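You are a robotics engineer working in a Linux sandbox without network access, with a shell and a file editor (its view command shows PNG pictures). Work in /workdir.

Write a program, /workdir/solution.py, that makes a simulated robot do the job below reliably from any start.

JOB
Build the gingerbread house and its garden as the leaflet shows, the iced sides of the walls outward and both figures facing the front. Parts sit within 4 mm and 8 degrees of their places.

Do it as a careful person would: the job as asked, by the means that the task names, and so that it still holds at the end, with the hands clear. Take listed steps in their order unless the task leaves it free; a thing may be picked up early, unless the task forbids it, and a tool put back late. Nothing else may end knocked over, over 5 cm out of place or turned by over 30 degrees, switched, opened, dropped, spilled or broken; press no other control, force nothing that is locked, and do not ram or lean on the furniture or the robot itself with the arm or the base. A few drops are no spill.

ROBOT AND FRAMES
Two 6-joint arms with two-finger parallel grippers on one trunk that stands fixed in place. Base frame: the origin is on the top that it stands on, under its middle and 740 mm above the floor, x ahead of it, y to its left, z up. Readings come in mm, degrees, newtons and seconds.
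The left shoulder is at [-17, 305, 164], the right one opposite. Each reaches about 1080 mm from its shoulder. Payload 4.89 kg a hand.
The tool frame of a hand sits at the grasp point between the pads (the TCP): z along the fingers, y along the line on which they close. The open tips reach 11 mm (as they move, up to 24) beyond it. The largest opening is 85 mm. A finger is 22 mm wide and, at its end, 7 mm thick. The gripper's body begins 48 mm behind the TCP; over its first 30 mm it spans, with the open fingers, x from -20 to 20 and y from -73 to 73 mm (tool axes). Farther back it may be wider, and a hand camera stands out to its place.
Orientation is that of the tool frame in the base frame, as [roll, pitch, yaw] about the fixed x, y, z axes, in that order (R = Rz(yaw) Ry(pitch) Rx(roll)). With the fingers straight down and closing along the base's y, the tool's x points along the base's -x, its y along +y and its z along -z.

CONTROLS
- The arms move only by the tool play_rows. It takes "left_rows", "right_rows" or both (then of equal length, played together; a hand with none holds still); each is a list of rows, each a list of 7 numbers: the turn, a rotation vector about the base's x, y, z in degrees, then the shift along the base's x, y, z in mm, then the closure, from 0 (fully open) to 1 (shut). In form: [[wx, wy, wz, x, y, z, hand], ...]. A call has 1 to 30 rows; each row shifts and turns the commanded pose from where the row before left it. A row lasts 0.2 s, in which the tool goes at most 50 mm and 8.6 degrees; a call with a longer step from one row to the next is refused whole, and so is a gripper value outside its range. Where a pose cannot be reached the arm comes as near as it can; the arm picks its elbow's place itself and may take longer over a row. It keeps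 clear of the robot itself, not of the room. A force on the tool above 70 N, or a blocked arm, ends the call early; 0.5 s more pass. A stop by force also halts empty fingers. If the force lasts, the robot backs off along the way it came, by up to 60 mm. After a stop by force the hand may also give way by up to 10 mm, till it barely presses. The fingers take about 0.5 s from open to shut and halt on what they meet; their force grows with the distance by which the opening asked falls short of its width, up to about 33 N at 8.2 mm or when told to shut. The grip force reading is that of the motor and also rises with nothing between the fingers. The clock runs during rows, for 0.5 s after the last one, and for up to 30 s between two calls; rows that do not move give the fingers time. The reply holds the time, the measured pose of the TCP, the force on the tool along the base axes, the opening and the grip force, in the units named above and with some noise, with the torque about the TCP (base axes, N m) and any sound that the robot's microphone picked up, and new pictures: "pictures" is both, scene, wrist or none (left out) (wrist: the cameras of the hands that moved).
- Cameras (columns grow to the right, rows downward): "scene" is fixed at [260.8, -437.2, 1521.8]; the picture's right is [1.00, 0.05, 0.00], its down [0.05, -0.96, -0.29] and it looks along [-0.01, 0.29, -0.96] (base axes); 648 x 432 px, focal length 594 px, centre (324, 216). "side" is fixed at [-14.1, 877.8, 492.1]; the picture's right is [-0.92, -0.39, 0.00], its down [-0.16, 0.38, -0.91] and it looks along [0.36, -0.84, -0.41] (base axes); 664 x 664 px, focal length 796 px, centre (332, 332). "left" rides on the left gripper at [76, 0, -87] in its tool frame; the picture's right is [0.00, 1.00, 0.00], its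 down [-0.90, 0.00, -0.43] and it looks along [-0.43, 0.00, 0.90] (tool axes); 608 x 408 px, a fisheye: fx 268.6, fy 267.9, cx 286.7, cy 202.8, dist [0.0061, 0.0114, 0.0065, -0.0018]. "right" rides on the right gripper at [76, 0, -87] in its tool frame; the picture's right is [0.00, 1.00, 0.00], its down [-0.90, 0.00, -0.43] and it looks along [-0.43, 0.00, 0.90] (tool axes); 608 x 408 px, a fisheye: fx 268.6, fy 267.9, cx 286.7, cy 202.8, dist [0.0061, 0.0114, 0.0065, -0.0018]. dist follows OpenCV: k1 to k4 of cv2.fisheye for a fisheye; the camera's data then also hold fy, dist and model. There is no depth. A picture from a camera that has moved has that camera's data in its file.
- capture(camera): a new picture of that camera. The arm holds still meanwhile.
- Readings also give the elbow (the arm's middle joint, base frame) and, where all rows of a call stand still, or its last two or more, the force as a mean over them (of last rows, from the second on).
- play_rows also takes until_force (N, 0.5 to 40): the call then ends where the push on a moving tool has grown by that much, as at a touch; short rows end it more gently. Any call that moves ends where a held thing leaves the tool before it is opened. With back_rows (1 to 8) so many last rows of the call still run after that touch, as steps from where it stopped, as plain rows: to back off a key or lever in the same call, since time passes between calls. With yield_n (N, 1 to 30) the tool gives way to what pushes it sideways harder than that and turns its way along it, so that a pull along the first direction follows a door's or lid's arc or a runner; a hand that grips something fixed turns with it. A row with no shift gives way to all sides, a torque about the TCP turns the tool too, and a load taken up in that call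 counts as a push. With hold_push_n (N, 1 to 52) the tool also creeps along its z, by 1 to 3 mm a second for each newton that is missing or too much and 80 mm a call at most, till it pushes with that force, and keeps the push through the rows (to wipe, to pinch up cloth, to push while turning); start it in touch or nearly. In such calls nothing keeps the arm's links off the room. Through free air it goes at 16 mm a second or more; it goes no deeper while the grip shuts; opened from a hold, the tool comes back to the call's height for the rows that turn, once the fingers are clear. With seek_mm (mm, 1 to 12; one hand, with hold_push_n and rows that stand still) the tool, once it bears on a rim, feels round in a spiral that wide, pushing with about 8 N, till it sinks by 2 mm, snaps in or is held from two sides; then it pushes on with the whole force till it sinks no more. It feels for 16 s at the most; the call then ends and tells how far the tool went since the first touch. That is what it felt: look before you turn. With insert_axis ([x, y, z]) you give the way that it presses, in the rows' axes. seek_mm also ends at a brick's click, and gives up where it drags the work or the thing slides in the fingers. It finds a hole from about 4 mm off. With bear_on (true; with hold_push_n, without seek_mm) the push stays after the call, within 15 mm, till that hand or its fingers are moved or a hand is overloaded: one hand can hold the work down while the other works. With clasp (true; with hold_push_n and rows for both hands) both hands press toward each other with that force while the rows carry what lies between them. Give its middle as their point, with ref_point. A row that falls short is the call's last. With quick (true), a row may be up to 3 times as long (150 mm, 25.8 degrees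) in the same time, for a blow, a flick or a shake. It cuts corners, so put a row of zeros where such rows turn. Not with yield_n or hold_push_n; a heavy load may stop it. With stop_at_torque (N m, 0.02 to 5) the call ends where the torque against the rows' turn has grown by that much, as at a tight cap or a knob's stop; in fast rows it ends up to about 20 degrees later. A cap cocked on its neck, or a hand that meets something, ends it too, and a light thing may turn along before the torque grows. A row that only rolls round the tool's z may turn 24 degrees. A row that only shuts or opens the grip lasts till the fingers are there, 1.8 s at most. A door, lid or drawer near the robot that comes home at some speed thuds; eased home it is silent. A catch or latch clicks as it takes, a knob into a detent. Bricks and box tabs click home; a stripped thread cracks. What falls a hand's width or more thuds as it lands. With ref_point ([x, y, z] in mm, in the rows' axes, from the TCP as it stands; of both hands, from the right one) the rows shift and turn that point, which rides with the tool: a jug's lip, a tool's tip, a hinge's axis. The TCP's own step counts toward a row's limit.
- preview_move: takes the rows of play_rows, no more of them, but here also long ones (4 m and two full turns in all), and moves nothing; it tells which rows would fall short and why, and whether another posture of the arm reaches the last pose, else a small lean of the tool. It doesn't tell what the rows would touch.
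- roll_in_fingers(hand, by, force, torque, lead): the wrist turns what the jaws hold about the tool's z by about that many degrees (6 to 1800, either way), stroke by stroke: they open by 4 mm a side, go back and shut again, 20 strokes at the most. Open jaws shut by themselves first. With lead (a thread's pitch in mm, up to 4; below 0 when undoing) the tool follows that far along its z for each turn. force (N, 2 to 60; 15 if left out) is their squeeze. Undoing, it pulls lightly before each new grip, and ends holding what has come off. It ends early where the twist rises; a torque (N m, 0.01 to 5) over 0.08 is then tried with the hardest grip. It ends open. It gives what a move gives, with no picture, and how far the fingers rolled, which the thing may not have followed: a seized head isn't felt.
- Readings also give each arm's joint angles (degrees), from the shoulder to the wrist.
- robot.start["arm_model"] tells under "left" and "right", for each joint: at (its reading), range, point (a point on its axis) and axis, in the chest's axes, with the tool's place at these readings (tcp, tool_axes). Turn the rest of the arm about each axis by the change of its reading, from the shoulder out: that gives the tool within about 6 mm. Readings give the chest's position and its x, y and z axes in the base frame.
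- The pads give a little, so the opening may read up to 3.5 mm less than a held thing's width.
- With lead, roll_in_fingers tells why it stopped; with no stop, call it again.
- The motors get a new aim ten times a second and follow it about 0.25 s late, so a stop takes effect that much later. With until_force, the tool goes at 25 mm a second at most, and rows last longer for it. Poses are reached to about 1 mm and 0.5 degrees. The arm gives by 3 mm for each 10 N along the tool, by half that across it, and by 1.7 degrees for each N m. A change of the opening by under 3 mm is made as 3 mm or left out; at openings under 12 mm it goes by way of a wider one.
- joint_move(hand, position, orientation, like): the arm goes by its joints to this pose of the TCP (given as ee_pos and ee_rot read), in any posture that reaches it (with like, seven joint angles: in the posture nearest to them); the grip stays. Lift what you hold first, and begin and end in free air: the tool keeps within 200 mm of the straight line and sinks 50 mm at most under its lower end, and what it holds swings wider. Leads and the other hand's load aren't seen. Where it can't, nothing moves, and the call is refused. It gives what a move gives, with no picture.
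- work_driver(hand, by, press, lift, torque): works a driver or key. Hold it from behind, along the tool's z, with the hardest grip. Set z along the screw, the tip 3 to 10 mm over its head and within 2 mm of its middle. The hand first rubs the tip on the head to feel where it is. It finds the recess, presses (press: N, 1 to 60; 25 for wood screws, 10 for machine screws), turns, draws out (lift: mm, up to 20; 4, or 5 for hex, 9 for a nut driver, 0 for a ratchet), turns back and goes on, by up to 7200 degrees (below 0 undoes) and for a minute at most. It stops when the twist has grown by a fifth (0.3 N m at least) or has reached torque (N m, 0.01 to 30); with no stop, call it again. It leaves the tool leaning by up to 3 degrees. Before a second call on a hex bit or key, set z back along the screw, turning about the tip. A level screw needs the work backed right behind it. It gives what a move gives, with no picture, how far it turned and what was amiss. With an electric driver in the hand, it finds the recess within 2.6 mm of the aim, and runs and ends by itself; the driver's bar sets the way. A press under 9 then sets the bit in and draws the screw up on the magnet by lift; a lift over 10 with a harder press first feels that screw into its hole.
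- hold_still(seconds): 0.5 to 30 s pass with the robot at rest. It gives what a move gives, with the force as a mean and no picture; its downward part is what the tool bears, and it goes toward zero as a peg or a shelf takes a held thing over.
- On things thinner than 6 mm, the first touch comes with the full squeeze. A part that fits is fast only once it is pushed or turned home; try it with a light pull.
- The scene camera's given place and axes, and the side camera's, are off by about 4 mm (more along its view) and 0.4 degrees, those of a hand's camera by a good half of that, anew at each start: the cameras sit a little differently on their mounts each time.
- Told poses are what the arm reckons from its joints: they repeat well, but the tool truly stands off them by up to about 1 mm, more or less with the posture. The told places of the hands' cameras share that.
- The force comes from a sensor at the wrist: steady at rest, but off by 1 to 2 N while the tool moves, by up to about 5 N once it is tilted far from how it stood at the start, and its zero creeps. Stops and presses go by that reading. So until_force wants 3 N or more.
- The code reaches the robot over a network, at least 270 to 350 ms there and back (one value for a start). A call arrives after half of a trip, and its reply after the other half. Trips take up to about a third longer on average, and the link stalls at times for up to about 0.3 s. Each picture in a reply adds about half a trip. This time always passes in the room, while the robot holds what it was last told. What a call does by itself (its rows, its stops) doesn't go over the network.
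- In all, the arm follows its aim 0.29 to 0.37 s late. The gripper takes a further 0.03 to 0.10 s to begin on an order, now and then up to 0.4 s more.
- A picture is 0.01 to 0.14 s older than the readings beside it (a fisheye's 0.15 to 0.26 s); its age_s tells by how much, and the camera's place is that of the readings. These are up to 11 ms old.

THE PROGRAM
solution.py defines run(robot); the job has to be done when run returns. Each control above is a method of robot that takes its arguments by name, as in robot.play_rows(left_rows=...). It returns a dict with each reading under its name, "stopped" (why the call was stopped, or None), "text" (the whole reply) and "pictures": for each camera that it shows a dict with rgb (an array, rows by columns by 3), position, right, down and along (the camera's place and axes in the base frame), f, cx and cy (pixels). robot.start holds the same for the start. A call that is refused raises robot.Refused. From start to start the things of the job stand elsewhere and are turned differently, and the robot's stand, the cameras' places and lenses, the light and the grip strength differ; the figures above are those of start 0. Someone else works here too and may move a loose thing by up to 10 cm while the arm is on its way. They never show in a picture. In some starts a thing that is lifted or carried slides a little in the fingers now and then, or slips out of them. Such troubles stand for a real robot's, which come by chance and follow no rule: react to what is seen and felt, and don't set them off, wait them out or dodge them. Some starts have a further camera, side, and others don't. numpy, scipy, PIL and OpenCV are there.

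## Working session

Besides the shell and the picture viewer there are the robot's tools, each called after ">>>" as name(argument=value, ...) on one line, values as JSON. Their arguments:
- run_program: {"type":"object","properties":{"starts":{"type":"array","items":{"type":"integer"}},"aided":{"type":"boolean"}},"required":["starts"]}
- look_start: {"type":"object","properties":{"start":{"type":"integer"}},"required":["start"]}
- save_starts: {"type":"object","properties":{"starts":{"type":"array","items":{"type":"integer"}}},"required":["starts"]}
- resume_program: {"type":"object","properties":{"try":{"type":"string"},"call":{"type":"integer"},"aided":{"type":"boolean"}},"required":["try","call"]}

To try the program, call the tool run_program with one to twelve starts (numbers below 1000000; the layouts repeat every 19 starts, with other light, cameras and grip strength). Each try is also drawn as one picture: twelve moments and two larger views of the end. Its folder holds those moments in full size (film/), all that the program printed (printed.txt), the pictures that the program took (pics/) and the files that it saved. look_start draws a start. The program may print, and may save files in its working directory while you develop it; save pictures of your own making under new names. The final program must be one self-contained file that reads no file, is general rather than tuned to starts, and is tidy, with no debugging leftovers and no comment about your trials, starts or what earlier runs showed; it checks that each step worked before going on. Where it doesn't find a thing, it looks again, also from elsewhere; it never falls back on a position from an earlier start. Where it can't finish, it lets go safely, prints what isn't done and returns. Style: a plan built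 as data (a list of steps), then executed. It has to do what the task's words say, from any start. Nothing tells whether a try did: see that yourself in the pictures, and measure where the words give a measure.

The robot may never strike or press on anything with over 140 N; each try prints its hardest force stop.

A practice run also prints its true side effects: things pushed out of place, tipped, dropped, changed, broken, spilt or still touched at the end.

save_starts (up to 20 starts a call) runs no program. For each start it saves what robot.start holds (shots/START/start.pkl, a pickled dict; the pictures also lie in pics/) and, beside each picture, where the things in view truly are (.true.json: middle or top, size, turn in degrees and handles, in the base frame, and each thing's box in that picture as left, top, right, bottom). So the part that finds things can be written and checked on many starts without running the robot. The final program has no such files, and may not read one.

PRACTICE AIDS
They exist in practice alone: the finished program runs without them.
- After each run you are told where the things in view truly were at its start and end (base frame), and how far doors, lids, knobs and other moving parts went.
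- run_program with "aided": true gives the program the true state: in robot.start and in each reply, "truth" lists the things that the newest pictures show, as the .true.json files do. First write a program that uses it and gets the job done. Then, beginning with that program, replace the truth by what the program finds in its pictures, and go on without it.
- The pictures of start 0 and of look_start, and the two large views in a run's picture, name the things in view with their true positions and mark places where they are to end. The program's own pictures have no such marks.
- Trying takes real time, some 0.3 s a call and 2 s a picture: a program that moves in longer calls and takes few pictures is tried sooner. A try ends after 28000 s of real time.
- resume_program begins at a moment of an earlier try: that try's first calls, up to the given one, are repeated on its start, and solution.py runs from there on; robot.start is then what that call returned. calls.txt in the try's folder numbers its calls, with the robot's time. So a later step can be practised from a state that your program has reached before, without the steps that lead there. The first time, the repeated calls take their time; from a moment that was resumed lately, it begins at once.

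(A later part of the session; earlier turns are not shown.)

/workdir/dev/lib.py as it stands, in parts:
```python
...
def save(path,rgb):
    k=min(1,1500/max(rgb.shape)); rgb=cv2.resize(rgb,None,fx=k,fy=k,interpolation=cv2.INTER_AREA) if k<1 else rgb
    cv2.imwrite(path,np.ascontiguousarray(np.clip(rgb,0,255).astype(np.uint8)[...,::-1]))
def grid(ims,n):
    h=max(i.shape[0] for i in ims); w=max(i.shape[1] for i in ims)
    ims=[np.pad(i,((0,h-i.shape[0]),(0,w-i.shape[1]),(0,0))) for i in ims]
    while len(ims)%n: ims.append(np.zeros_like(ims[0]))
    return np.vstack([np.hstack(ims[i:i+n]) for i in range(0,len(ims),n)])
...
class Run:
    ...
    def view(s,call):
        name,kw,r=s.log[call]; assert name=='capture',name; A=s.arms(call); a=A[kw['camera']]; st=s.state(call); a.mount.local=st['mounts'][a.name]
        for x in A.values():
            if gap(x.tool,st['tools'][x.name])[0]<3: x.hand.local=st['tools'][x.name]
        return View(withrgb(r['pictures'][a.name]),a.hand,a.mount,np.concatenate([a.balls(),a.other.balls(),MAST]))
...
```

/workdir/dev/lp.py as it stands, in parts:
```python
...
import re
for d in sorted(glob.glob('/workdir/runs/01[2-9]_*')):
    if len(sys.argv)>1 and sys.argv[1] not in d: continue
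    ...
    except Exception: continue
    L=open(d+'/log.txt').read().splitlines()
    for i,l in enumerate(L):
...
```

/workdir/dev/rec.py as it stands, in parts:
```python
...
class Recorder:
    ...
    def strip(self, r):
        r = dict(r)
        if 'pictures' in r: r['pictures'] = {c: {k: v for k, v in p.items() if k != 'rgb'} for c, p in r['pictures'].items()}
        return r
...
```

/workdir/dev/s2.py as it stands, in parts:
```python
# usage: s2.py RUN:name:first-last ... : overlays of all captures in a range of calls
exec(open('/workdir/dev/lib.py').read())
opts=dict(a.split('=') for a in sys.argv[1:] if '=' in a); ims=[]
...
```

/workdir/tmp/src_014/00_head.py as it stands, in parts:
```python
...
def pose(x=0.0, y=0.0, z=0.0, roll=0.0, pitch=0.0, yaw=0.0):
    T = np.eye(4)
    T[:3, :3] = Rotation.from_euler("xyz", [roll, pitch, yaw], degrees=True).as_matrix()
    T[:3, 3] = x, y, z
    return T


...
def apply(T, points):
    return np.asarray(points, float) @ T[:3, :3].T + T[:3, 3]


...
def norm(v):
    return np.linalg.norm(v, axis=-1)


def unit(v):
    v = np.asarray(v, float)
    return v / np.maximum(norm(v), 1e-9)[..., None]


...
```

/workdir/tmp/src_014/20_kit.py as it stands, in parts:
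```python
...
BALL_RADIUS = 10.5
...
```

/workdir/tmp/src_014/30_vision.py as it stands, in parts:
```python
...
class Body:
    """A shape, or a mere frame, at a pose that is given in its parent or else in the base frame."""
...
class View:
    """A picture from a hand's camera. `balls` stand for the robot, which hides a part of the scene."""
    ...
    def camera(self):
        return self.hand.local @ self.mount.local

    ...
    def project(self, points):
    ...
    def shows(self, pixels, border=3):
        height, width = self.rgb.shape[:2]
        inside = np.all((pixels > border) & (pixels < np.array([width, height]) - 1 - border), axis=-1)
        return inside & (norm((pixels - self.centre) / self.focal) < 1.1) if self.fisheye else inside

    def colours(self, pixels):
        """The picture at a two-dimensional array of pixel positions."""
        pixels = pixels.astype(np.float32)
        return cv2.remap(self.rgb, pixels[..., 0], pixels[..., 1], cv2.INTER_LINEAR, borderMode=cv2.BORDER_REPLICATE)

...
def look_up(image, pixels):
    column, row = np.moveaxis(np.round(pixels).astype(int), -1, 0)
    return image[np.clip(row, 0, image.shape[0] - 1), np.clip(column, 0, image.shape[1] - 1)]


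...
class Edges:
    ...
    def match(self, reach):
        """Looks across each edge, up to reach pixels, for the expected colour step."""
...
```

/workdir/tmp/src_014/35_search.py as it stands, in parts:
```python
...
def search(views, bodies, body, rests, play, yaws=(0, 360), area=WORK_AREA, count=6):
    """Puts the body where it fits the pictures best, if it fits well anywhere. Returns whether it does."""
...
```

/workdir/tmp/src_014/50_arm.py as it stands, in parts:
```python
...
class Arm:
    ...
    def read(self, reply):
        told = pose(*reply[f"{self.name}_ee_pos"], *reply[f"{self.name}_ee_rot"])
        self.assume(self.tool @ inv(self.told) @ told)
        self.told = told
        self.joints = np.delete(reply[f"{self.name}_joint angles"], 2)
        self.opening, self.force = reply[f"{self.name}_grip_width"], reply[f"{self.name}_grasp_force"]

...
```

View /workdir/tmp/a.png

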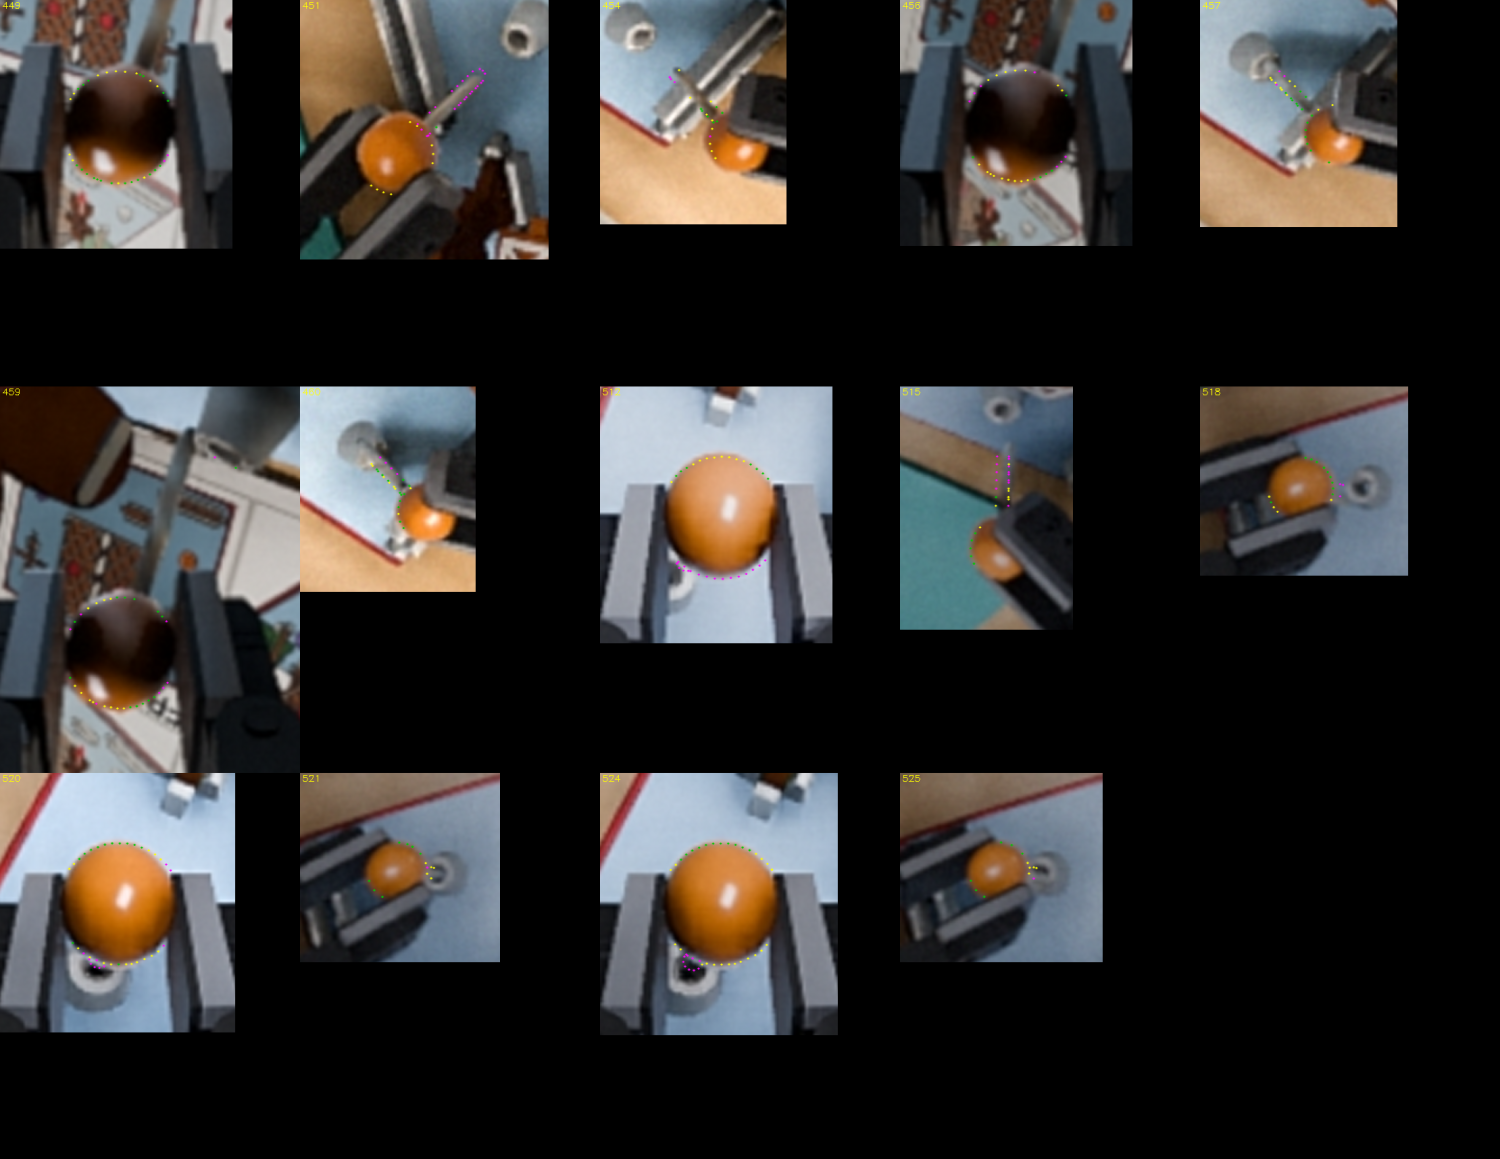

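```bash
cd /workdir && export OMP_NUM_THREADS=1 && sed -n 1,40p dev/lib.py && ls runs | tr '\n' ' ' && grep -n "^ICING\|^SNOW\|^WOOD\|^ORANGE\|^ROOM\|ICING,.*=\|^BALL\|^PURPLE" src/*.py; sed -n 1,83p src/00_head.py | grep -n -A3 "^def " | grep -v '^--' | head -70
```

```text
import sys, json, glob, pickle, os, time
for f in sorted(glob.glob('/workdir/src/*.py')):
    exec(compile(open(f).read(), f, 'exec'))
def loadpic(path):
    d=json.load(open(path[:-4]+'.json')); d['rgb']=cv2.imread(path)[...,::-1].copy(); return d
def pics(run,cam=''):
    return sorted(glob.glob(f'{run}/pics/*{cam}.png'),key=lambda f:(int(os.path.basename(f).split('_')[0]),f))
def save(path,rgb):
    k=min(1,1500/max(rgb.shape)); rgb=cv2.resize(rgb,None,fx=k,fy=k,interpolation=cv2.INTER_AREA) if k<1 else rgb
    cv2.imwrite(path,np.ascontiguousarray(np.clip(rgb,0,255).astype(np.uint8)[...,::-1]))
def grid(ims,n):
    h=max(i.shape[0] for i in ims); w=max(i.shape[1] for i in ims)
    ims=[np.pad(i,((0,h-i.shape[0]),(0,w-i.shape[1]),(0,0))) for i in ims]
    while len(ims)%n: ims.append(np.zeros_like(ims[0]))
    return np.vstack([np.hstack(ims[i:i+n]) for i in range(0,len(ims),n)])
def rect(view,T,x0,x1,y0,y1,res,step=10,plane='xy'):
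    u,v=np.meshgrid(np.arange(x0,x1,res),np.arange(y1,y0,-res))
    P=np.stack([u,v,0*u],-1) if plane=='xy' else np.stack([u,0*u,v],-1)
    px=view.project(apply(T,P)).astype(np.float32)
    im=np.clip(cv2.remap(view.rgb,px[...,0],px[...,1],cv2.INTER_CUBIC),0,255).astype(np.uint8)
    if step:
        for x in range(int(np.ceil(x0/step))*step,int(x1),step):
            a=int(round((x-x0)/res)); cv2.putText(im,str(x),(a-10,12),0,0.33,(0,0,0),1)
            for y in range(int(np.floor(y1/step))*step,int(y0),-step): cv2.circle(im,(a,int(round((y1-y)/res))),1,(255,0,255),-1)
        for y in range(int(np.floor(y1/step))*step,int(y0),-step): cv2.putText(im,str(y),(2,int((y1-y)/res)+4),0,0.33,(0,0,0),1)
    return im
def overlay(view,bodies,show,k=3,crop=True,spacing=3.0,pad=15):
    im=np.clip(cv2.resize(view.rgb,None,fx=k,fy=k,interpolation=cv2.INTER_CUBIC),0,255).astype(np.uint8); allp=[]
    for b in show:
        e=Edges(view,b,bodies,spacing); e.match(1.5); px,_=e.locate(); allp.append(px)
        for p,w,m in zip(px,e.weights,e.misses()):
            q=((p+0.5)*k-0.5)*16
            cv2.circle(im,(int(q[0]),int(q[1])),16,(0,200,0) if w>0 and abs(m)<0.6 else (255,255,0) if w>0 else (255,0,255),-1,cv2.LINE_AA,4)
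    allp=np.concatenate(allp)
    if crop and len(allp):
        lo=np.maximum(allp.min(0)-pad,0).astype(int)*k; hi=(allp.max(0)+pad).astype(int)*k; im=im[lo[1]:hi[1],lo[0]:hi[0]]
    return im
def render(view,bodies,s=1):
    h,w=view.rgb.shape[:2]; px=np.stack(np.meshgrid(np.arange(0,w,s),np.arange(0,h,s)),-1).astype(float)
    return view.draw(bodies,px)[0]
002_start2 003_start17 004_start0 004_start1 004_start2 004_start3 004_start4 004_start5 004_start6 004_start7 004_start8 004_start9 005_start10 005_start11 005_start12 005_start13 005_start14 005_start15 005_start16 005_start17 005_start18 006_start0 007_start0 007_start11 007_start2 008_start0 009_start2 010_start0 011_start0 012_start11 012_start12 012_start17 012_start3 013_start1 013_start10 013_start13 013_start14 013_start15 013_start2 013_start4 013_start5 013_start6 013_start7 013_start8 013_start9 014_start20 014_start23 014_start24 014_start26 014_start27 014_start29 014_start30 014_start31 014_start32 014_start33 014_start35 014_start37 015_start21 015_start30 015_start33 015_start35 src/10_solid.py:5:WOOD = (210, 182, 150)
src/10_solid.py:8:SNOW = (206, 216, 230)
src/10_solid.py:9:ICING = (238, 235, 232)
src/10_solid.py:13:ORANGE = (235, 142, 65)
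src/10_solid.py:14:PURPLE = (170, 140, 220)
src/10_solid.py:17:ROOM = (150, 155, 160)
src/20_kit.py:10:BALL_RADIUS = 10.5
src/20_kit.py:11:BALL_HEIGHT = 47.5
src/20_kit.py:104:    solids += [layer(strip, (THICKNESS - 0.1, THICKNESS + 1), ICING, hard=False) for strip in strips]
src/20_kit.py:109:    return Shape([lathe([(STICK_RADIUS, -59.7), (STICK_RADIUS, 59.7)], ICING, pose(pitch=90))], spins(2), clarity=0.65)
src/20_kit.py:115:                  lathe([(2.3, -BALL_HEIGHT), (2.3, -9)], ICING, sides=12)], spins(72))
src/25_plan.py:118:SNOWMAN = flat_kind("snowman", snowman_shape(), by_faces((0, 54), (0, 60), (-5, 60), (5, 60)),
src/25_plan.py:124:ORANGE_LOLLIPOP = lollipop_kind("orange lollipop", ORANGE)
src/25_plan.py:125:PURPLE_LOLLIPOP = lollipop_kind("purple lollipop", PURPLE)
17:def pose(x=0.0, y=0.0, z=0.0, roll=0.0, pitch=0.0, yaw=0.0):
18-    T = np.eye(4)
19-    T[:3, :3] = Rotation.from_euler("xyz", [roll, pitch, yaw], degrees=True).as_matrix()
20-    T[:3, 3] = x, y, z
24:def twisted(twist):
25-    """The pose of a shift and a rotation vector."""
26-    T = np.eye(4)
27-    T[:3, :3] = Rotation.from_rotvec(twist[3:], degrees=True).as_matrix()
32:def twist_of(T):
33-    return np.r_[T[:3, 3], Rotation.from_matrix(T[:3, :3]).as_rotvec(degrees=True)]
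34-
35-
36:def inv(T):
37-    out = np.eye(4)
38-    out[:3, :3] = T[:3, :3].T
39-    out[:3, 3] = -T[:3, :3].T @ T[:3, 3]
43:def apply(T, points):
44-    return np.asarray(points, float) @ T[:3, :3].T + T[:3, 3]
45-
46-
47:def shifted(T, shift):
48-    out = T.copy()
49-    out[:3, 3] += shift
50-    return out
53:def raised(poses, height):
54-    return pose(z=height) @ poses
55-
56-
57:def backed(tools, distance):
58-    return tools @ pose(z=-distance)
59-
60-
61:def norm(v):
62-    return np.linalg.norm(v, axis=-1)
63-
64-
65:def unit(v):
66-    v = np.asarray(v, float)
67-    return v / np.maximum(norm(v), 1e-9)[..., None]
68-
70:def gap(A, B):
71-    """Distance and angle between two poses."""
72-    twist = twist_of(inv(A) @ B)
73-    return norm(twist[:3]), norm(twist[3:])
76:def tilt_of(tools):
77-    return np.degrees(np.arccos(np.clip(-tools[..., 2, 2], -1, 1)))
78-
79-
```

```bash
cd /workdir && export OMP_NUM_THREADS=1 && cat > dev/ld.py <<'E'
# collects episodes in which a lollipop is held -> tmp/loll.pkl
exec(open('/workdir/dev/lib.py').read())
import re
eps=[]
for d in sorted(glob.glob('/workdir/runs/01[2-9]_*')+glob.glob('/workdir/runs/02*')):
    run=os.path.basename(d)
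    try: R=Run(run)
    except Exception as e: print(run,'skip'); continue
    L=open(d+'/log.txt').read().splitlines(); ep=None
    for l in L:
        m=re.match(r'\[(\d+) ',l)
        if not m: continue
        c=int(m[1])
        if k:=re.search(r'pick (left|right) (\w+ lollipop)',l): ep=dict(run=run,arm=k[1],name=k[2],checks=[],end=None,last=c)
        elif ' pick ' in l: ep=None
        elif ep and ' grip ' in l and not ep['checks']: ep['last']=c
        elif ep and (k:=re.search(r' held (doubt)? *\[(.*?)\].*on board \[(.*?)\]',l)):
            caps=[i for i in range(ep['last']+1,c+1) if R.log[i][0]=='capture']
            first=max([j for j,i in enumerate(caps) if R.log[i][1]['camera']==ep['arm']],default=0); caps=caps[first:]
            st=next(s for s in R.states if s['call']==c); bd=next(T for n,T,p in st['bodies'] if n=='board')
            before=next(T for n,T,p in st['bodies'] if n==ep['name']); after=bd@pose(*map(float,k[3].split()))
            tr=[t for i in caps for t in R.log[i][2].get('truth',[]) if t['name']=='lollipop' and norm(t['centre']-apply(after,[0,0,-18.5]))<15]
            views=[R.view(i) for i in caps]
            for v in views: v.rgb=v.rgb.astype(np.uint8); v.robot_depth=v.robot_depth.astype(np.float16)
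            if not ep['checks']: eps.append(ep)
            ep['checks'].append(dict(call=c,caps=caps,doubt=bool(k[1]),before=before,after=after,tool=st['tools'][ep['arm']],state=st,truth=tr[0] if tr else None,
                                     views=[(v.rgb,v.robot_depth,v.focal,v.centre,v.distortion,v.camera) for v in views],onboard=np.array(k[3].split(),float)))
            ep['last']=c
        elif ep and ep['checks'] and ('placed' in l or 'SETBACK' in l):
            ep['end']=l.split('] ',1)[1].strip()
            if 'placed' in l or 'stay' in l or 'slipped' in l: ep=None
        elif ep and 'let go' in l: ep=None
import warnings
for i,e in enumerate(eps):
    pickle.dump(e,open(f'/workdir/tmp/loll_{i:03d}.pkl','wb'))
print(len(eps),sum(len(e['checks']) for e in eps))
print(collections.Counter(re.sub(r'off by.*|orange|purple','',e['end'] or '') for e in eps))
E
rm -f tmp/loll_*.pkl; python -W ignore dev/ld.py; du -shc tmp/loll_* | tail -1
```

```text
111 400
Counter({'placed  lollipop ': 88, 'placed table ': 11, 'SETBACK the  lollipop did not stay in its place': 7, 'SETBACK the  lollipop does not sit in the fingers as it did': 3, 'SETBACK the  lollipop has slipped out of the fingers': 2})
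1.1G	total
```

```bash
cd /workdir && export OMP_NUM_THREADS=1 && cat > dev/lk.py <<'E'
exec(open('/workdir/dev/lib.py').read())
def episodes(sel=None):
    for f in sorted(glob.glob('/workdir/tmp/loll_*.pkl')):
        i=int(f[-7:-4])
        if sel is None or i in sel:
            e=pickle.load(open(f,'rb')); e['i']=i; yield e
def mkview(t):
    v=View.__new__(View); v.rgb=t[0].astype(np.float32); v.robot_depth=t[1].astype(np.float32); v.focal,v.centre,v.distortion=t[2:5]; v.fisheye=True
    v.hand=Body('h',None,t[5]); v.mount=Body('m',None,np.eye(4)); return v
def crop(v,P,h=45,S=110):
    px=v.project(P); r=270*h/norm(P-v.camera[:3,3]); M=np.array([[S/r,0,S-px[0]*S/r],[0,S/r,S-px[1]*S/r]])
    im=cv2.warpAffine(v.rgb,M,(2*S,2*S),flags=cv2.INTER_CUBIC); im=im*min(3,200/np.percentile(im,90))
    return np.ascontiguousarray(np.clip(im,0,255).astype(np.uint8)),M
def mark(im,M,v,P,col):
    q=(M@np.r_[v.project(P),1])*16; cv2.circle(im,(int(q[0]),int(q[1])),24,col,-1,cv2.LINE_AA,4)
E
cat > tmp/t1.py <<'E'
exec(open('/workdir/dev/lk.py').read())
ims=[]
for e in episodes(range(0,111,3)):
    if 'table' in (e['end'] or ''): continue
    c=e['checks'][0]
    for t in c['views']:
        v=mkview(t); im,M=crop(v,apply(c['after'],[0,0,-25]),h=36,S=75); mark(im,M,v,apply(c['after'],[0,0,-47.5]),(255,0,255)); cv2.putText(im,str(e['i']),(3,12),0,0.4,(255,0,0),1); ims.append(im)
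save('/workdir/tmp/a.png',grid(ims[:100],10))
E
python -W ignore tmp/t1.py
```

```text
(no output)
```

View /workdir/tmp/a.png

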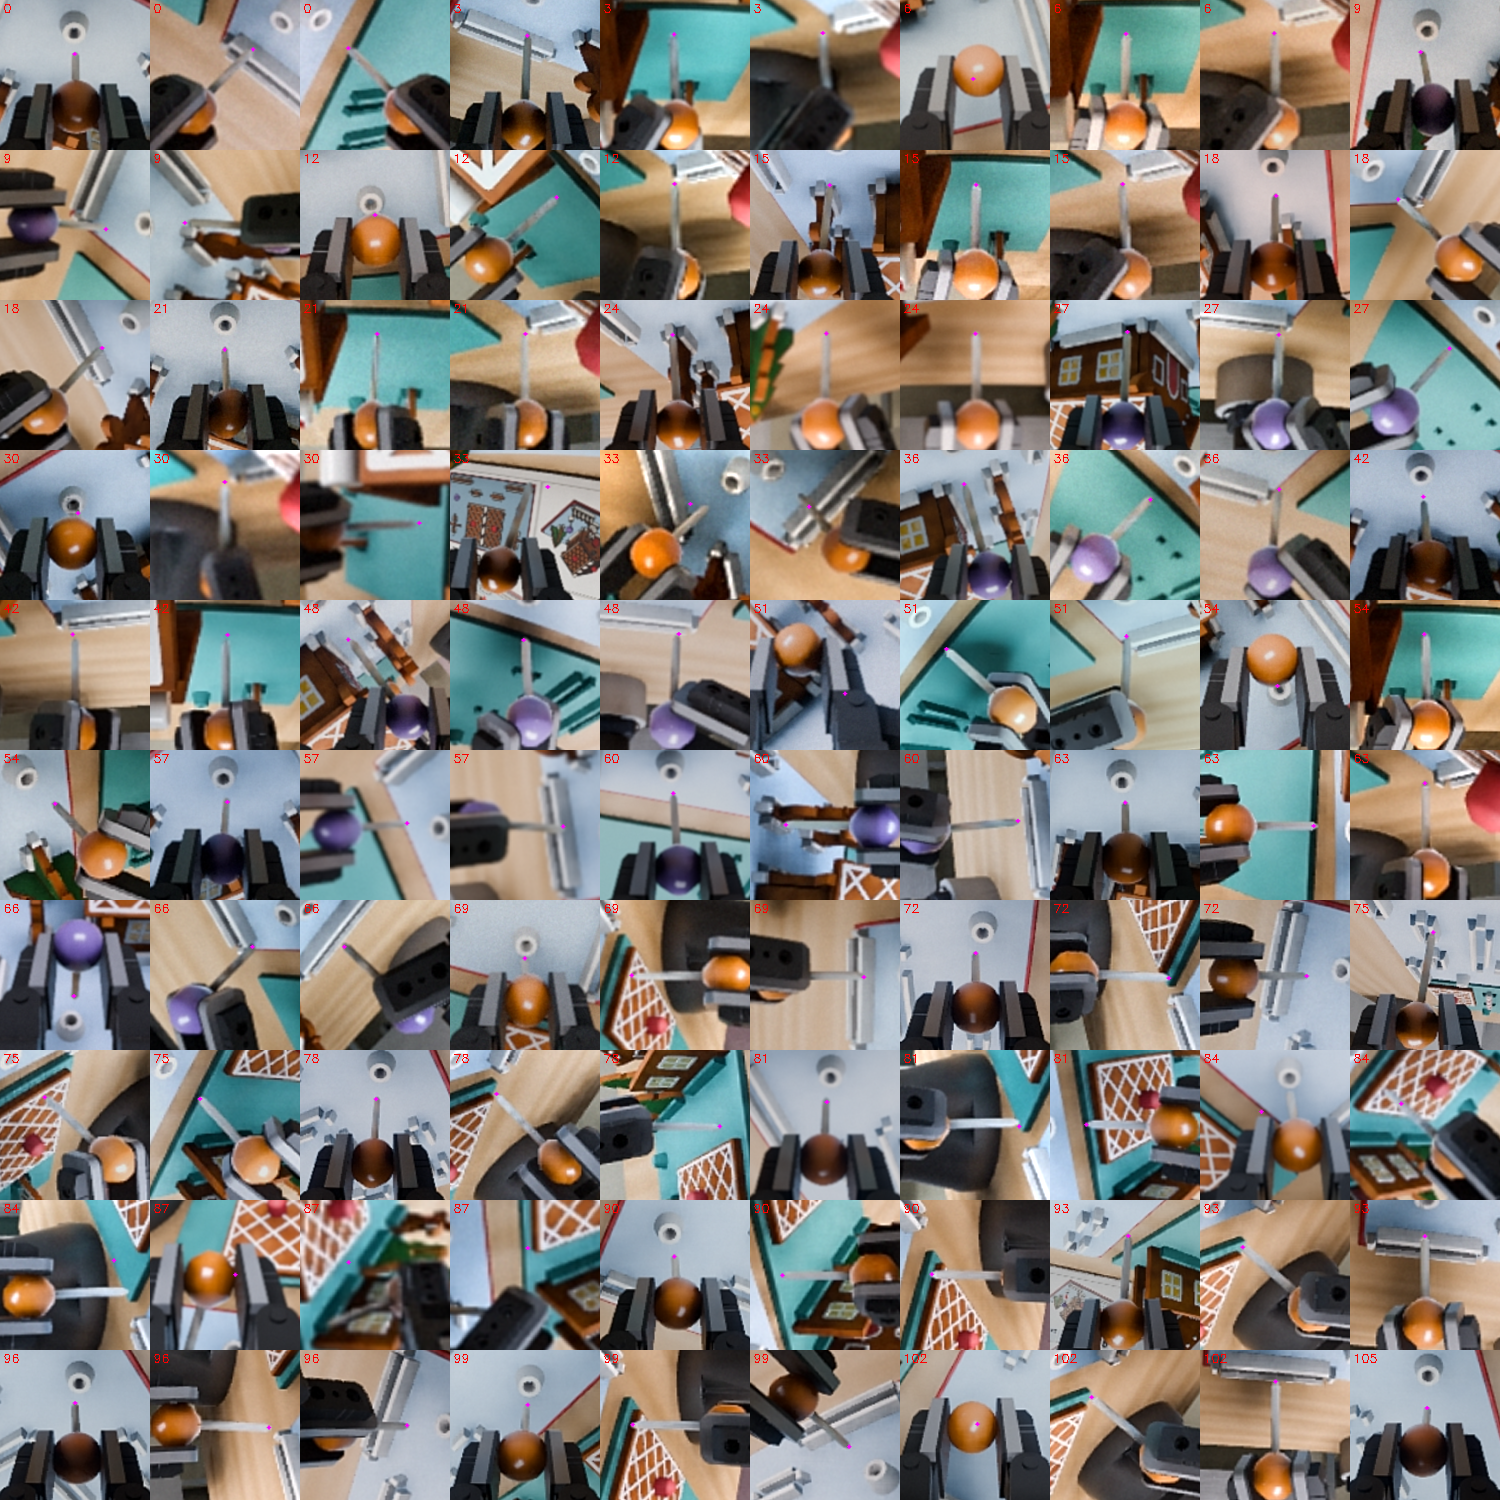

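```bash
cd /workdir && export OMP_NUM_THREADS=1 && cat > dev/lr.py <<'E'
exec(open('/workdir/dev/lk.py').read())
LEN=np.arange(13,45,2.5)
def cone(axis,half,step):
    u=unit(np.cross(axis,[0.3,0.5,0.1])); w=np.cross(axis,u); a=np.radians(np.arange(-half,half+step/2,step)); A,Bb=np.meshgrid(a,a); m=np.hypot(A,Bb)<=np.radians(half)+1e-9
    return Rotation.from_rotvec(A[m,None]*u+Bb[m,None]*w).apply(axis)
def feats(view,bodies,ball,dirs,r=2.3,px=1.3,LEN=LEN):
    eye=view.camera[:3,3]; pts=ball+LEN[:,None]*dirs[:,None]; dist=norm(pts-eye); ray=(pts-eye)/dist[...,None]
    side=unit(np.cross(dirs[:,None],ray)); d=px*norm(ball-eye)/view.focal[0]
    offs=np.array([-r-d,-r+d,0,r-d,r+d]); 
    c=view.project(pts); s=view.project(pts+side)-c
    pix=c[:,:,None]+offs[:,None]*s[:,:,None]
    col=np.log(view.colours(pix.reshape(len(dirs),-1,2)).reshape(len(dirs),len(LEN),5,3)+15)
    behind=norm(np.cross(ball-eye,ray))<BALL_RADIUS+2
    vis=view.shows(c)&~behind&(look_up(view.robot_depth,c)>dist)
    return col,vis
OPP=np.array([[1/3,1/3,1/3],[2,-2,0],[0,2,-2]]).T
def score(view,bodies,ball,dirs):
    col,vis=feats(view,bodies,ball,dirs); o=col@OPP
    e1=norm(o[:,:,0]-o[:,:,1]); e2=norm(o[:,:,4]-o[:,:,3]); f=lambda e: e/(e+0.2)
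    tint=norm(o[:,:,2,1:])
    s=np.sqrt(f(e1)*f(e2))/(1+(tint/0.35)**2)-0.2
    return (s*vis).sum(1)
def estimate(views,ball,axis,score=score):
    for half,step in ((60,1.5),(2,0.25)):
        dirs=cone(axis,half,step); S=sum(score(v,None,ball,dirs) for v in views); k=S.argmax()
        if half>10: second=S[dirs@dirs[k]<np.cos(np.radians(6))].max()
        axis=dirs[k]
    return axis,S[k],second
def angle(a,b): return np.degrees(np.arccos(np.clip(a@b,-1,1)))
E
cat > tmp/t2.py <<'E'
exec(open('/workdir/dev/lr.py').read())
out=[]
for e in episodes():
    last=e['checks'][-1]; bd=next(T for n,T,p in last['state']['bodies'] if n=='board'); ob=last['onboard']
    fin=None
    if 'placed' in (e['end'] or '') and 'table' not in e['end']:
        sock=apply(bd,[np.sign(ob[0])*108,-34,19]); fin=last['tool'][:3,:3].T@unit(sock-last['after'][:3,3])
    row=[]
    for c in e['checks']:
        if 'table' not in (e['end'] or '') and c['onboard'][2]<76: continue
        views=[mkview(t) for t in c['views']]; t0=time.process_time()
        ax,s,s2=estimate(views,c['after'][:3,3],-c['before'][:3,2]); Rt=c['tool'][:3,:3].T
        row.append(f"[{len(views)}v {s:4.1f}/{s2:4.1f} old {angle(ax,-c['after'][:3,2]):4.1f}"+(f" fin {angle(Rt@ax,fin):4.1f}/{angle(-Rt@c['after'][:3,2],fin):4.1f}" if fin is not None else '')+']')
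    print(e['i'],e['run'][:3],e['run'][9:],' '.join(row[:2]),'' if fin is not None else (e['end'] or '')[-16:] if 'table' not in e['end'] else 'table')
print(time.process_time()-t0)
E
python -W ignore tmp/t2.py
```

```text
0 012 11 [3v 11.4/ 5.5 old  1.0 fin  1.5/ 1.1] [2v  8.4/ 4.9 old  0.8 fin  1.0/ 0.3] Traceback (most recent call last):
  File "/workdir/tmp/t2.py", line 12, in <module>
    ax,s,s2=estimate(views,c['after'][:3,3],-c['before'][:3,2]); Rt=c['tool'][:3,:3].T
            ~~~~~~~~^^^^^^^^^^^^^^^^^^^^^^^^^^^^^^^^^^^^^^^^^^^
  File "<string>", line 25, in estimate
AttributeError: 'int' object has no attribute 'argmax'
```

```bash
cd /workdir && export OMP_NUM_THREADS=1 && sed -i "s/        if 'table' not in (e\['end'\] or '') and c\['onboard'\]\[2\]<76: continue/        if not c['views'] or 'table' not in (e['end'] or '') and c['onboard'][2]<76: continue/" tmp/t2.py && python -W ignore tmp/t2.py | sed 's/  */ /g; s/\/ /\//g'
```

```text
0 012 11 [3v 11.4/5.5 old 1.0 fin 1.5/1.1] [2v 8.4/4.9 old 0.8 fin 1.0/0.3] 
1 012 11 [3v 5.9/4.1 old 9.3] [2v 3.2/2.1 old 52.1] t of the fingers
2 013 1 [2v 7.7/6.5 old 3.9] [2v 7.3/6.9 old 7.2] table
3 013 1 [3v 14.6/6.2 old 1.0 fin 1.7/0.8] [3v 15.0/7.1 old 0.8 fin 1.5/1.0] 
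4 013 1 [3v 8.4/5.1 old 1.7 fin 0.5/1.5] [2v 3.1/2.9 old 4.5 fin 6.5/2.1] 
5 013 10 [3v 2.1/1.4 old 59.9] [2v 1.7/1.3 old 33.0] table
6 013 10 [3v 8.9/3.7 old 0.7 fin 0.9/0.2] [2v 1.7/1.6 old 0.9 fin 1.1/0.3] 
7 013 10 [2v 3.3/2.7 old 8.1] [2v 2.4/2.2 old 12.7] table
8 013 10 [3v 5.5/2.3 old 0.7 fin 2.6/2.2] [2v 4.0/3.5 old 49.7 fin 50.8/1.1] 
9 013 10 [3v 7.6/5.8 old 5.9 fin 6.6/0.7] [2v 4.6/4.4 old 55.8 fin 55.3/0.5] 
10 013 15 [3v 13.2/8.5 old 1.0 fin 1.2/1.5] [2v 5.8/3.7 old 1.3 fin 1.5/0.4] 
11 013 15 [3v 16.1/6.6 old 0.5 fin 0.4/0.9] [2v 9.0/6.9 old 0.4 fin 0.5/0.9] 
12 013 2 [3v 11.6/6.2 old 0.2 fin 2.4/2.5] [2v 4.2/4.1 old 25.8 fin 25.6/0.3] 
13 013 2 [3v 12.2/5.7 old 0.2 fin 0.9/0.6] [3v 13.7/7.4 old 1.9 fin 1.3/0.7] 
14 013 2 [3v 7.3/4.6 old 0.7 fin 0.6/1.2] [3v 9.5/5.6 old 1.3 fin 0.6/0.8] 
15 013 5 [3v 16.1/10.3 old 0.2 fin 0.6/0.8] [2v 8.1/4.8 old 1.5 fin 1.4/0.7] 
16 013 5 [2v 7.3/5.3 old 2.6] [2v 8.4/6.2 old 0.8] table
17 013 5 [3v 12.2/6.4 old 0.5 fin 0.3/0.6] [2v 10.3/9.1 old 1.8 fin 1.3/0.6] 
18 013 6 [3v 8.7/5.0 old 0.4 fin 0.6/0.8] [2v 5.0/3.8 old 2.2 fin 2.1/0.4] 
19 013 6 [3v 7.8/4.4 old 0.3 fin 0.8/0.5] [2v 6.3/5.1 old 0.6 fin 1.3/1.1] 
20 013 7 [3v 16.8/10.3 old 1.5] [2v 7.9/4.7 old 2.1] tay in its place
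21 013 7 [3v 9.7/5.8 old 0.5] [2v 7.1/5.7 old 2.8] t of the fingers
22 013 7 [3v 17.2/9.9 old 0.6] [2v 12.8/9.9 old 0.0] table
23 013 7 [3v 9.4/4.8 old 2.6] [2v 3.6/1.3 old 3.0] table
24 013 8 [3v 11.4/7.2 old 0.4 fin 2.0/1.7] [2v 9.4/9.3 old 2.3 fin 1.8/0.9] 
25 013 8 [2v 2.5/1.7 old 1.4] [2v 5.0/3.7 old 4.0] table
26 013 9 [3v 11.1/5.4 old 1.0 fin 3.1/3.1] [2v 8.5/8.0 old 6.9 fin 5.9/1.0] 
27 013 9 [3v 14.8/8.4 old 1.4 fin 2.0/1.0] [2v 11.0/10.5 old 1.6 fin 1.6/0.3] 
28 014 20 [3v 5.1/4.8 old 49.1] [2v 7.2/6.5 old 4.6] table
29 014 20 [3v 9.0/6.1 old 1.2 fin 0.7/0.6] [2v 3.0/2.9 old 7.6 fin 7.2/0.6] 
30 014 20 [3v 12.6/9.0 old 2.5 fin 1.5/1.7] [2v 3.7/2.7 old 9.6 fin 9.9/0.8] 
31 014 20 [3v 14.0/7.0 old 1.3 fin 3.0/3.6] [2v 6.4/4.7 old 2.1 fin 3.5/5.4] 
32 014 20 [3v 15.8/8.9 old 0.7] [2v 6.6/4.7 old 0.5] tay in its place
33 014 23 [3v 7.9/7.5 old 12.7] [2v 9.8/7.2 old 10.8] tay in its place
34 014 24 [3v 12.1/6.7 old 1.1 fin 0.8/0.5] [2v 7.3/4.5 old 0.8 fin 0.9/0.3] 
35 014 24 [3v 3.0/1.7 old 54.0] [2v 3.1/2.2 old 13.9] table
36 014 24 [3v 10.7/8.6 old 0.7 fin 1.1/0.9] [2v 6.4/4.5 old 1.3 fin 0.5/1.5] 
37 014 26 ingers as it did
38 014 26 [3v 5.1/4.2 old 3.3] [2v 1.8/1.7 old 12.5] tay in its place
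39 014 26 [1v 1.3/1.0 old 60.1] [1v 1.7/1.4 old 54.7] table
40 014 26 [3v 11.7/7.0 old 2.4 fin 2.6/0.8] [2v 7.1/6.5 old 22.9 fin 23.2/0.6] 
41 014 26 [3v 11.9/6.7 old 0.8 fin 1.0/1.8] [2v 5.4/4.5 old 7.3 fin 6.7/1.2] 
42 014 26 [3v 9.4/3.7 old 0.3 fin 1.5/1.4] [2v 9.8/6.4 old 1.6 fin 2.1/1.0] 
43 014 27 [3v 16.6/8.4 old 0.9 fin 1.0/0.2] [2v 10.2/6.0 old 0.6 fin 0.4/0.2] 
44 014 27 [3v 11.5/7.3 old 0.9 fin 0.8/0.2] [2v 8.3/8.0 old 4.9 fin 4.7/0.6] 
45 014 29 [3v 3.4/2.3 old 59.3] [2v 4.0/3.4 old 49.6] table
46 014 29 [3v 9.4/5.4 old 0.5 fin 1.1/1.5] [2v 4.0/3.8 old 3.7 fin 3.5/0.9] 
47 014 29 [3v 10.7/4.8 old 1.5 fin 1.8/1.5] [2v 8.2/5.4 old 1.1 fin 1.3/1.3] 
48 014 29 [3v 14.2/9.4 old 1.4 fin 1.7/0.6] [2v 8.2/5.9 old 1.0 fin 0.9/0.6] 
49 014 30 [3v 16.6/8.8 old 0.9 fin 1.1/0.8] [2v 7.8/7.1 old 3.9 fin 3.6/0.6] 
50 014 30 [3v 10.4/7.7 old 0.8 fin 1.3/0.5] [2v 3.7/3.6 old 24.8 fin 24.6/0.5] 
51 014 31 [3v 8.6/6.1 old 0.5 fin 1.6/1.2] [2v 1.2/1.1 old 26.1 fin 26.7/0.6] 
52 014 31 [3v 10.9/5.4 old 0.9 fin 0.3/1.1] [2v 5.2/4.1 old 0.3 fin 0.9/0.9] 
53 014 32 ingers as it did
54 014 32 [3v 11.6/7.6 old 1.2 fin 2.1/0.9] [2v 4.6/4.2 old 17.4 fin 16.7/0.8] 
55 014 32 [3v 12.9/8.4 old 0.7 fin 0.3/0.5] [2v 8.2/6.2 old 0.5 fin 0.7/0.7] 
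56 014 33 [3v 8.9/5.1 old 0.7 fin 6.3/6.9] [2v 3.1/2.9 old 43.3 fin 50.3/7.6] 
57 014 33 [3v 10.3/6.4 old 1.4 fin 0.4/1.1] [2v 4.4/3.0 old 1.0 fin 1.2/0.3] 
58 014 33 [3v 12.0/6.5 old 0.9 fin 0.2/0.7] [2v 3.8/3.2 old 0.5 fin 0.4/0.3] 
59 014 33 [3v 7.6/3.3 old 0.3 fin 3.0/2.7] [2v 3.9/3.6 old 39.9 fin 41.2/1.6] 
60 014 33 [3v 10.0/6.7 old 0.7 fin 1.1/1.0] [2v 4.2/3.2 old 1.2 fin 1.5/0.5] 
61 014 33 [3v 11.9/7.4 old 1.7 fin 2.2/0.5] [2v 7.6/6.1 old 1.5 fin 2.1/0.6] 
62 014 33 [3v 9.4/3.7 old 1.7 fin 1.2/1.5] [3v 11.9/7.2 old 0.3 fin 0.8/0.5] 
63 014 35 [3v 12.4/6.1 old 0.3 fin 0.9/0.8] [2v 9.0/5.3 old 1.1 fin 1.2/0.5] 
64 014 35 [3v 14.1/7.5 old 1.0 fin 1.1/0.1] [2v 8.3/7.9 old 3.8 fin 3.6/0.3] 
65 014 37 [3v 16.2/11.4 old 0.6 fin 1.5/0.9] [2v 7.1/4.5 old 0.6 fin 0.9/0.7] 
66 014 37 [3v 8.3/3.2 old 0.3 fin 1.1/1.5] [2v 3.6/2.9 old 11.3 fin 10.4/1.0] 
67 015 21 [3v 10.5/5.1 old 3.0 fin 1.9/1.9] [2v 5.4/5.1 old 8.9 fin 8.5/0.5] 
68 015 21 [3v 11.2/6.8 old 3.5 fin 3.4/0.2] [2v 4.4/3.7 old 7.3 fin 7.2/0.1] 
69 015 21 [3v 11.1/7.0 old 0.4] [2v 3.5/3.0 old 2.9] tay in its place
70 015 21 [3v 13.8/8.2 old 0.6 fin 0.4/0.3] [2v 8.4/6.3 old 1.0 fin 0.6/0.4] 
71 015 30 [3v 13.3/7.1 old 0.9 fin 1.2/0.6] [2v 8.1/7.1 old 0.5 fin 0.2/0.6] 
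72 015 30 [3v 10.8/5.2 old 0.3 fin 0.5/0.8] [2v 3.9/2.3 old 0.3 fin 0.7/0.5] 
73 015 30 [3v 12.1/5.7 old 0.8 fin 1.1/0.6] [2v 7.0/4.2 old 0.4 fin 0.7/0.3] 
74 015 30 [3v 12.2/8.4 old 0.3] [2v 6.5/6.2 old 12.8] tay in its place
75 015 30 [3v 15.0/13.9 old 2.8 fin 1.6/1.6] [2v 6.7/6.3 old 2.8 fin 1.6/1.7] 
76 015 30 [3v 12.8/6.9 old 0.4 fin 0.9/0.6] [2v 5.7/3.5 old 0.5 fin 0.8/0.5] 
77 015 30 [3v 10.9/6.2 old 0.7 fin 1.2/0.7] [2v 4.3/2.9 old 0.9 fin 1.1/0.6] 
78 015 30 [3v 11.1/6.4 old 0.6 fin 1.1/1.3] [2v 4.5/2.8 old 1.3 fin 1.2/0.2] 
79 015 30 [3v 16.4/9.6 old 1.2 fin 0.7/0.8] [2v 7.8/5.6 old 2.2 fin 1.6/0.6] 
80 015 30 [3v 13.4/9.8 old 1.5 fin 2.3/0.9] [2v 8.4/7.7 old 2.2 fin 3.1/1.1] 
81 015 33 [3v 14.1/9.0 old 2.6 fin 2.0/0.7] [2v 6.7/5.8 old 8.4 fin 7.9/0.5] 
82 015 33 [3v 9.9/6.2 old 0.5 fin 0.9/0.8] [2v 2.8/1.8 old 1.5 fin 2.1/0.6] 
83 015 33 [3v 11.9/7.0 old 1.6 fin 1.5/0.1] [2v 4.8/3.8 old 0.8 fin 1.0/0.5] 
84 015 33 [3v 11.5/7.9 old 23.5 fin 3.9/21.6] [3v 11.4/8.9 old 1.5 fin 1.3/0.6] 
85 015 33 [3v 12.4/7.8 old 0.5 fin 1.4/0.9] [2v 7.6/6.5 old 0.9 fin 1.5/0.5] 
86 015 33 [3v 11.2/7.5 old 0.2] [2v 6.7/5.6 old 2.8] tay in its place
87 015 33 [3v 12.7/8.3 old 96.7] [2v 5.3/5.0 old 82.9] ingers as it did
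88 015 35 [3v 15.7/9.5 old 2.6 fin 3.0/0.5] [2v 8.4/8.1 old 7.3 fin 7.8/0.5] 
89 015 35 [3v 14.3/6.2 old 0.3 fin 2.5/2.2] [2v 7.1/6.4 old 3.8 fin 3.6/0.3] 
90 015 35 [3v 14.8/6.9 old 0.4 fin 0.6/1.0] [2v 7.6/5.3 old 0.5 fin 0.8/0.4] 
91 015 35 [3v 11.9/7.2 old 0.6 fin 1.6/1.8] [2v 4.0/3.7 old 8.1 fin 8.6/0.4] 
92 015 35 [3v 16.2/9.2 old 1.0 fin 1.0/0.2] [2v 8.8/6.2 old 2.0 fin 1.4/0.7] 
93 015 35 [3v 16.7/9.6 old 0.7 fin 2.0/1.4] [2v 7.3/6.8 old 1.0 fin 1.9/1.0] 
94 015 35 [3v 15.8/9.4 old 0.4 fin 1.4/1.2] [2v 11.5/10.6 old 14.6 fin 14.5/0.9] 
95 015 35 [3v 16.1/9.3 old 0.8 fin 0.9/0.1] [2v 8.8/6.4 old 1.0 fin 1.1/0.2] 
96 015 35 [3v 12.7/10.1 old 0.5 fin 1.1/1.2] [2v 5.8/3.8 old 0.6 fin 1.2/0.6] 
97 015 35 [3v 15.1/8.6 old 0.5 fin 1.0/0.6] [2v 7.2/4.0 old 2.2 fin 1.7/0.5] 
98 015 35 [3v 12.9/7.7 old 1.9 fin 1.3/1.3] [2v 4.9/2.8 old 1.6 fin 1.2/0.5] 
99 015 35 [3v 11.4/7.3 old 1.1 fin 1.9/0.8] [2v 4.9/4.6 old 4.5 fin 4.0/0.6] 
100 015 35 [3v 11.1/6.5 old 1.7 fin 2.2/0.5] [2v 4.3/4.1 old 21.5 fin 21.8/0.4] 
101 015 35 [3v 15.9/8.1 old 0.7 fin 1.6/1.9] [2v 9.1/5.9 old 2.2 fin 2.7/0.6] 
102 015 35 [3v 11.9/6.2 old 0.8 fin 0.9/0.3] [2v 5.0/4.8 old 6.4 fin 6.7/0.4] 
103 015 35 [3v 10.9/6.3 old 0.3 fin 0.9/0.7] [2v 4.9/4.8 old 1.4 fin 1.9/0.7] 
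104 015 35 [3v 11.0/5.4 old 1.0 fin 0.9/1.9] [2v 4.0/3.0 old 0.2 fin 0.6/0.4] 
105 015 35 [3v 12.0/5.8 old 0.5 fin 1.1/0.6] [2v 4.3/3.7 old 0.5 fin 0.7/0.6] 
106 015 35 [3v 13.7/6.2 old 0.5 fin 1.1/1.2] [2v 5.1/3.6 old 1.0 fin 1.1/1.9] 
107 015 35 [3v 11.2/6.4 old 1.1 fin 1.5/0.5] [2v 3.8/3.6 old 7.3 fin 7.6/0.4] 
108 015 35 [3v 11.1/8.6 old 1.2 fin 1.0/0.3] [2v 3.9/3.7 old 7.4 fin 7.7/0.3] 
109 015 35 [3v 11.2/6.5 old 0.9 fin 3.1/4.0] [2v 4.8/4.7 old 17.7 fin 17.4/0.7] 
110 015 35 [3v 11.8/7.0 old 0.7 fin 2.6/1.9] [2v 4.0/3.8 old 20.4 fin 21.0/0.5] 
0.08044840300000189
```

```bash
cd /workdir && export OMP_NUM_THREADS=1 && cat > tmp/t3.py <<'E'
exec(open('/workdir/dev/lr.py').read())
ims=[]
for e in episodes([20,32,69,74,86,38]):
    print(e['i'],e['run'])
    for c in e['checks']: print('   ',c['call'],'doubt' if c['doubt'] else '',c['onboard'][:5],(c['truth'] or {}).get('tilt'))
    row=[]
    for c in e['checks'][-2:]:
        for t in c['views'][:2]:
            v=mkview(t); im,M=crop(v,apply(c['after'],[0,0,-25]),h=45,S=120); mark(im,M,v,apply(c['after'],[0,0,-47.5]),(255,0,255)); cv2.putText(im,f"{e['i']} {c['call']}",(3,12),0,0.4,(255,0,0),1); row.append(im)
    R=Run(e['run']); k=c['call']+1; n=0
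    while n<2 and k<c['call']+8:
        if R.log[k][0]=='capture': row.append(crop(R.view(k),apply(c['after'],[0,0,-25]),h=45,S=120)[0]); n+=1
        k+=1
    ims+=row+[0*row[0]]*(6-len(row))
save('/workdir/tmp/a.png',grid(ims,6))
E
python -W ignore tmp/t3.py
```

```text
20 013_start7
    516 doubt [-107.7  -32.7  101.6    2.2    0.7] 4
    519  [-108.2  -34.6   79.4    2.3   -1.2] 2
    522  [-108.1  -33.6   59.5    1.4   -0.5] 1
32 014_start20
    578 doubt [-107.8  -34.   103.8   -5.1    4.2] 7
    581  [-107.7  -33.6   78.9    0.2    0.1] 1
    584 doubt [-108.1  -33.2   59.6    9.2    4.1] 0
    588  [-108.1  -33.9   59.6    0.8   -0.4] 15
38 014_start26
    518 doubt [-106.5  -33.6   99.9    2.1    4.5] 6
    521  [-108.2  -33.8   79.3    0.9   -2.4] 2
    525  [-108.3  -34.    79.6    0.1   -0.6] 5
    528 doubt [-108.7  -33.8   72.9   -0.4   -1.4] 6
    532 doubt [-108.6  -32.4   70.9    2.9   -1.5] 8
    536 doubt [-109.3  -32.4   66.3   -0.3    1.3] 12
    549 doubt [-106.9  -34.8  100.8   -0.2   -0. ] 11
    551  [-108.2  -33.5   79.4   -0.2    0.6] 11
    553  [-108.1  -34.1   59.2   -0.     0.7] 13
69 015_start21
    169 doubt [-107.3  -34.3  104.     0.    -2.3] 2
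    172  [-107.8  -34.5   79.6    1.9   -2.1] 1
    175  [-107.9  -33.2   59.5    4.7   -6.7] 2
    179 doubt [-108.1  -34.3   73.1    2.2   -1.7] 8
    183  [-108.8  -33.9   61.2   -6.     9. ] 14
    201 doubt [-108.7  -34.1  102.6    0.8    4.6] 7
    204  [-108.4  -33.9   79.6    0.6   -1.5] 2
    207  [-108.1  -33.8   59.1   -7.3    3. ] 3
    211 doubt [-107.8  -33.5   74.9    5.7    2.3] 6
    215  [-107.4  -33.6   59.9    3.7   -5.2] 2
    235 doubt [-109.7  -34.6  102.2   -2.7    5.8] 6
    238  [-107.7  -34.4   79.3    2.7    5.8] 0
    242  [-108.3  -34.1   79.2    0.6   -0.8] 6
    245 doubt [-108.2  -33.7   75.7   -2.3    1.8] 7
    249 doubt [-108.   -33.9   74.3    1.9    1.1] 9
    253  [-108.6  -34.    60.5    1.6   -1. ] 14
74 015_start30
    221 doubt [-107.7  -33.1  101.8    1.7    1.7] 2
    224  [-108.   -33.9   79.5    0.4    0.4] 0
    227  [-107.9  -34.9   62.4    7.6   -7.7] 1
    231 doubt [-108.6  -33.8   75.5    1.5   -1.4] 10
    235  [-108.   -33.5   60.9   -0.4   -1. ] 16
86 015_start33
    276 doubt [-110.1  -33.3  101.4    5.1    6.2] 10
    279  [-107.7  -33.8   79.8    0.6   -0.4] 2
    282 doubt [-107.5  -34.4   60.2  -24.2  -19.5] 2
    286  [-108.3  -33.6   58.2    0.    -0.2] 32
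```

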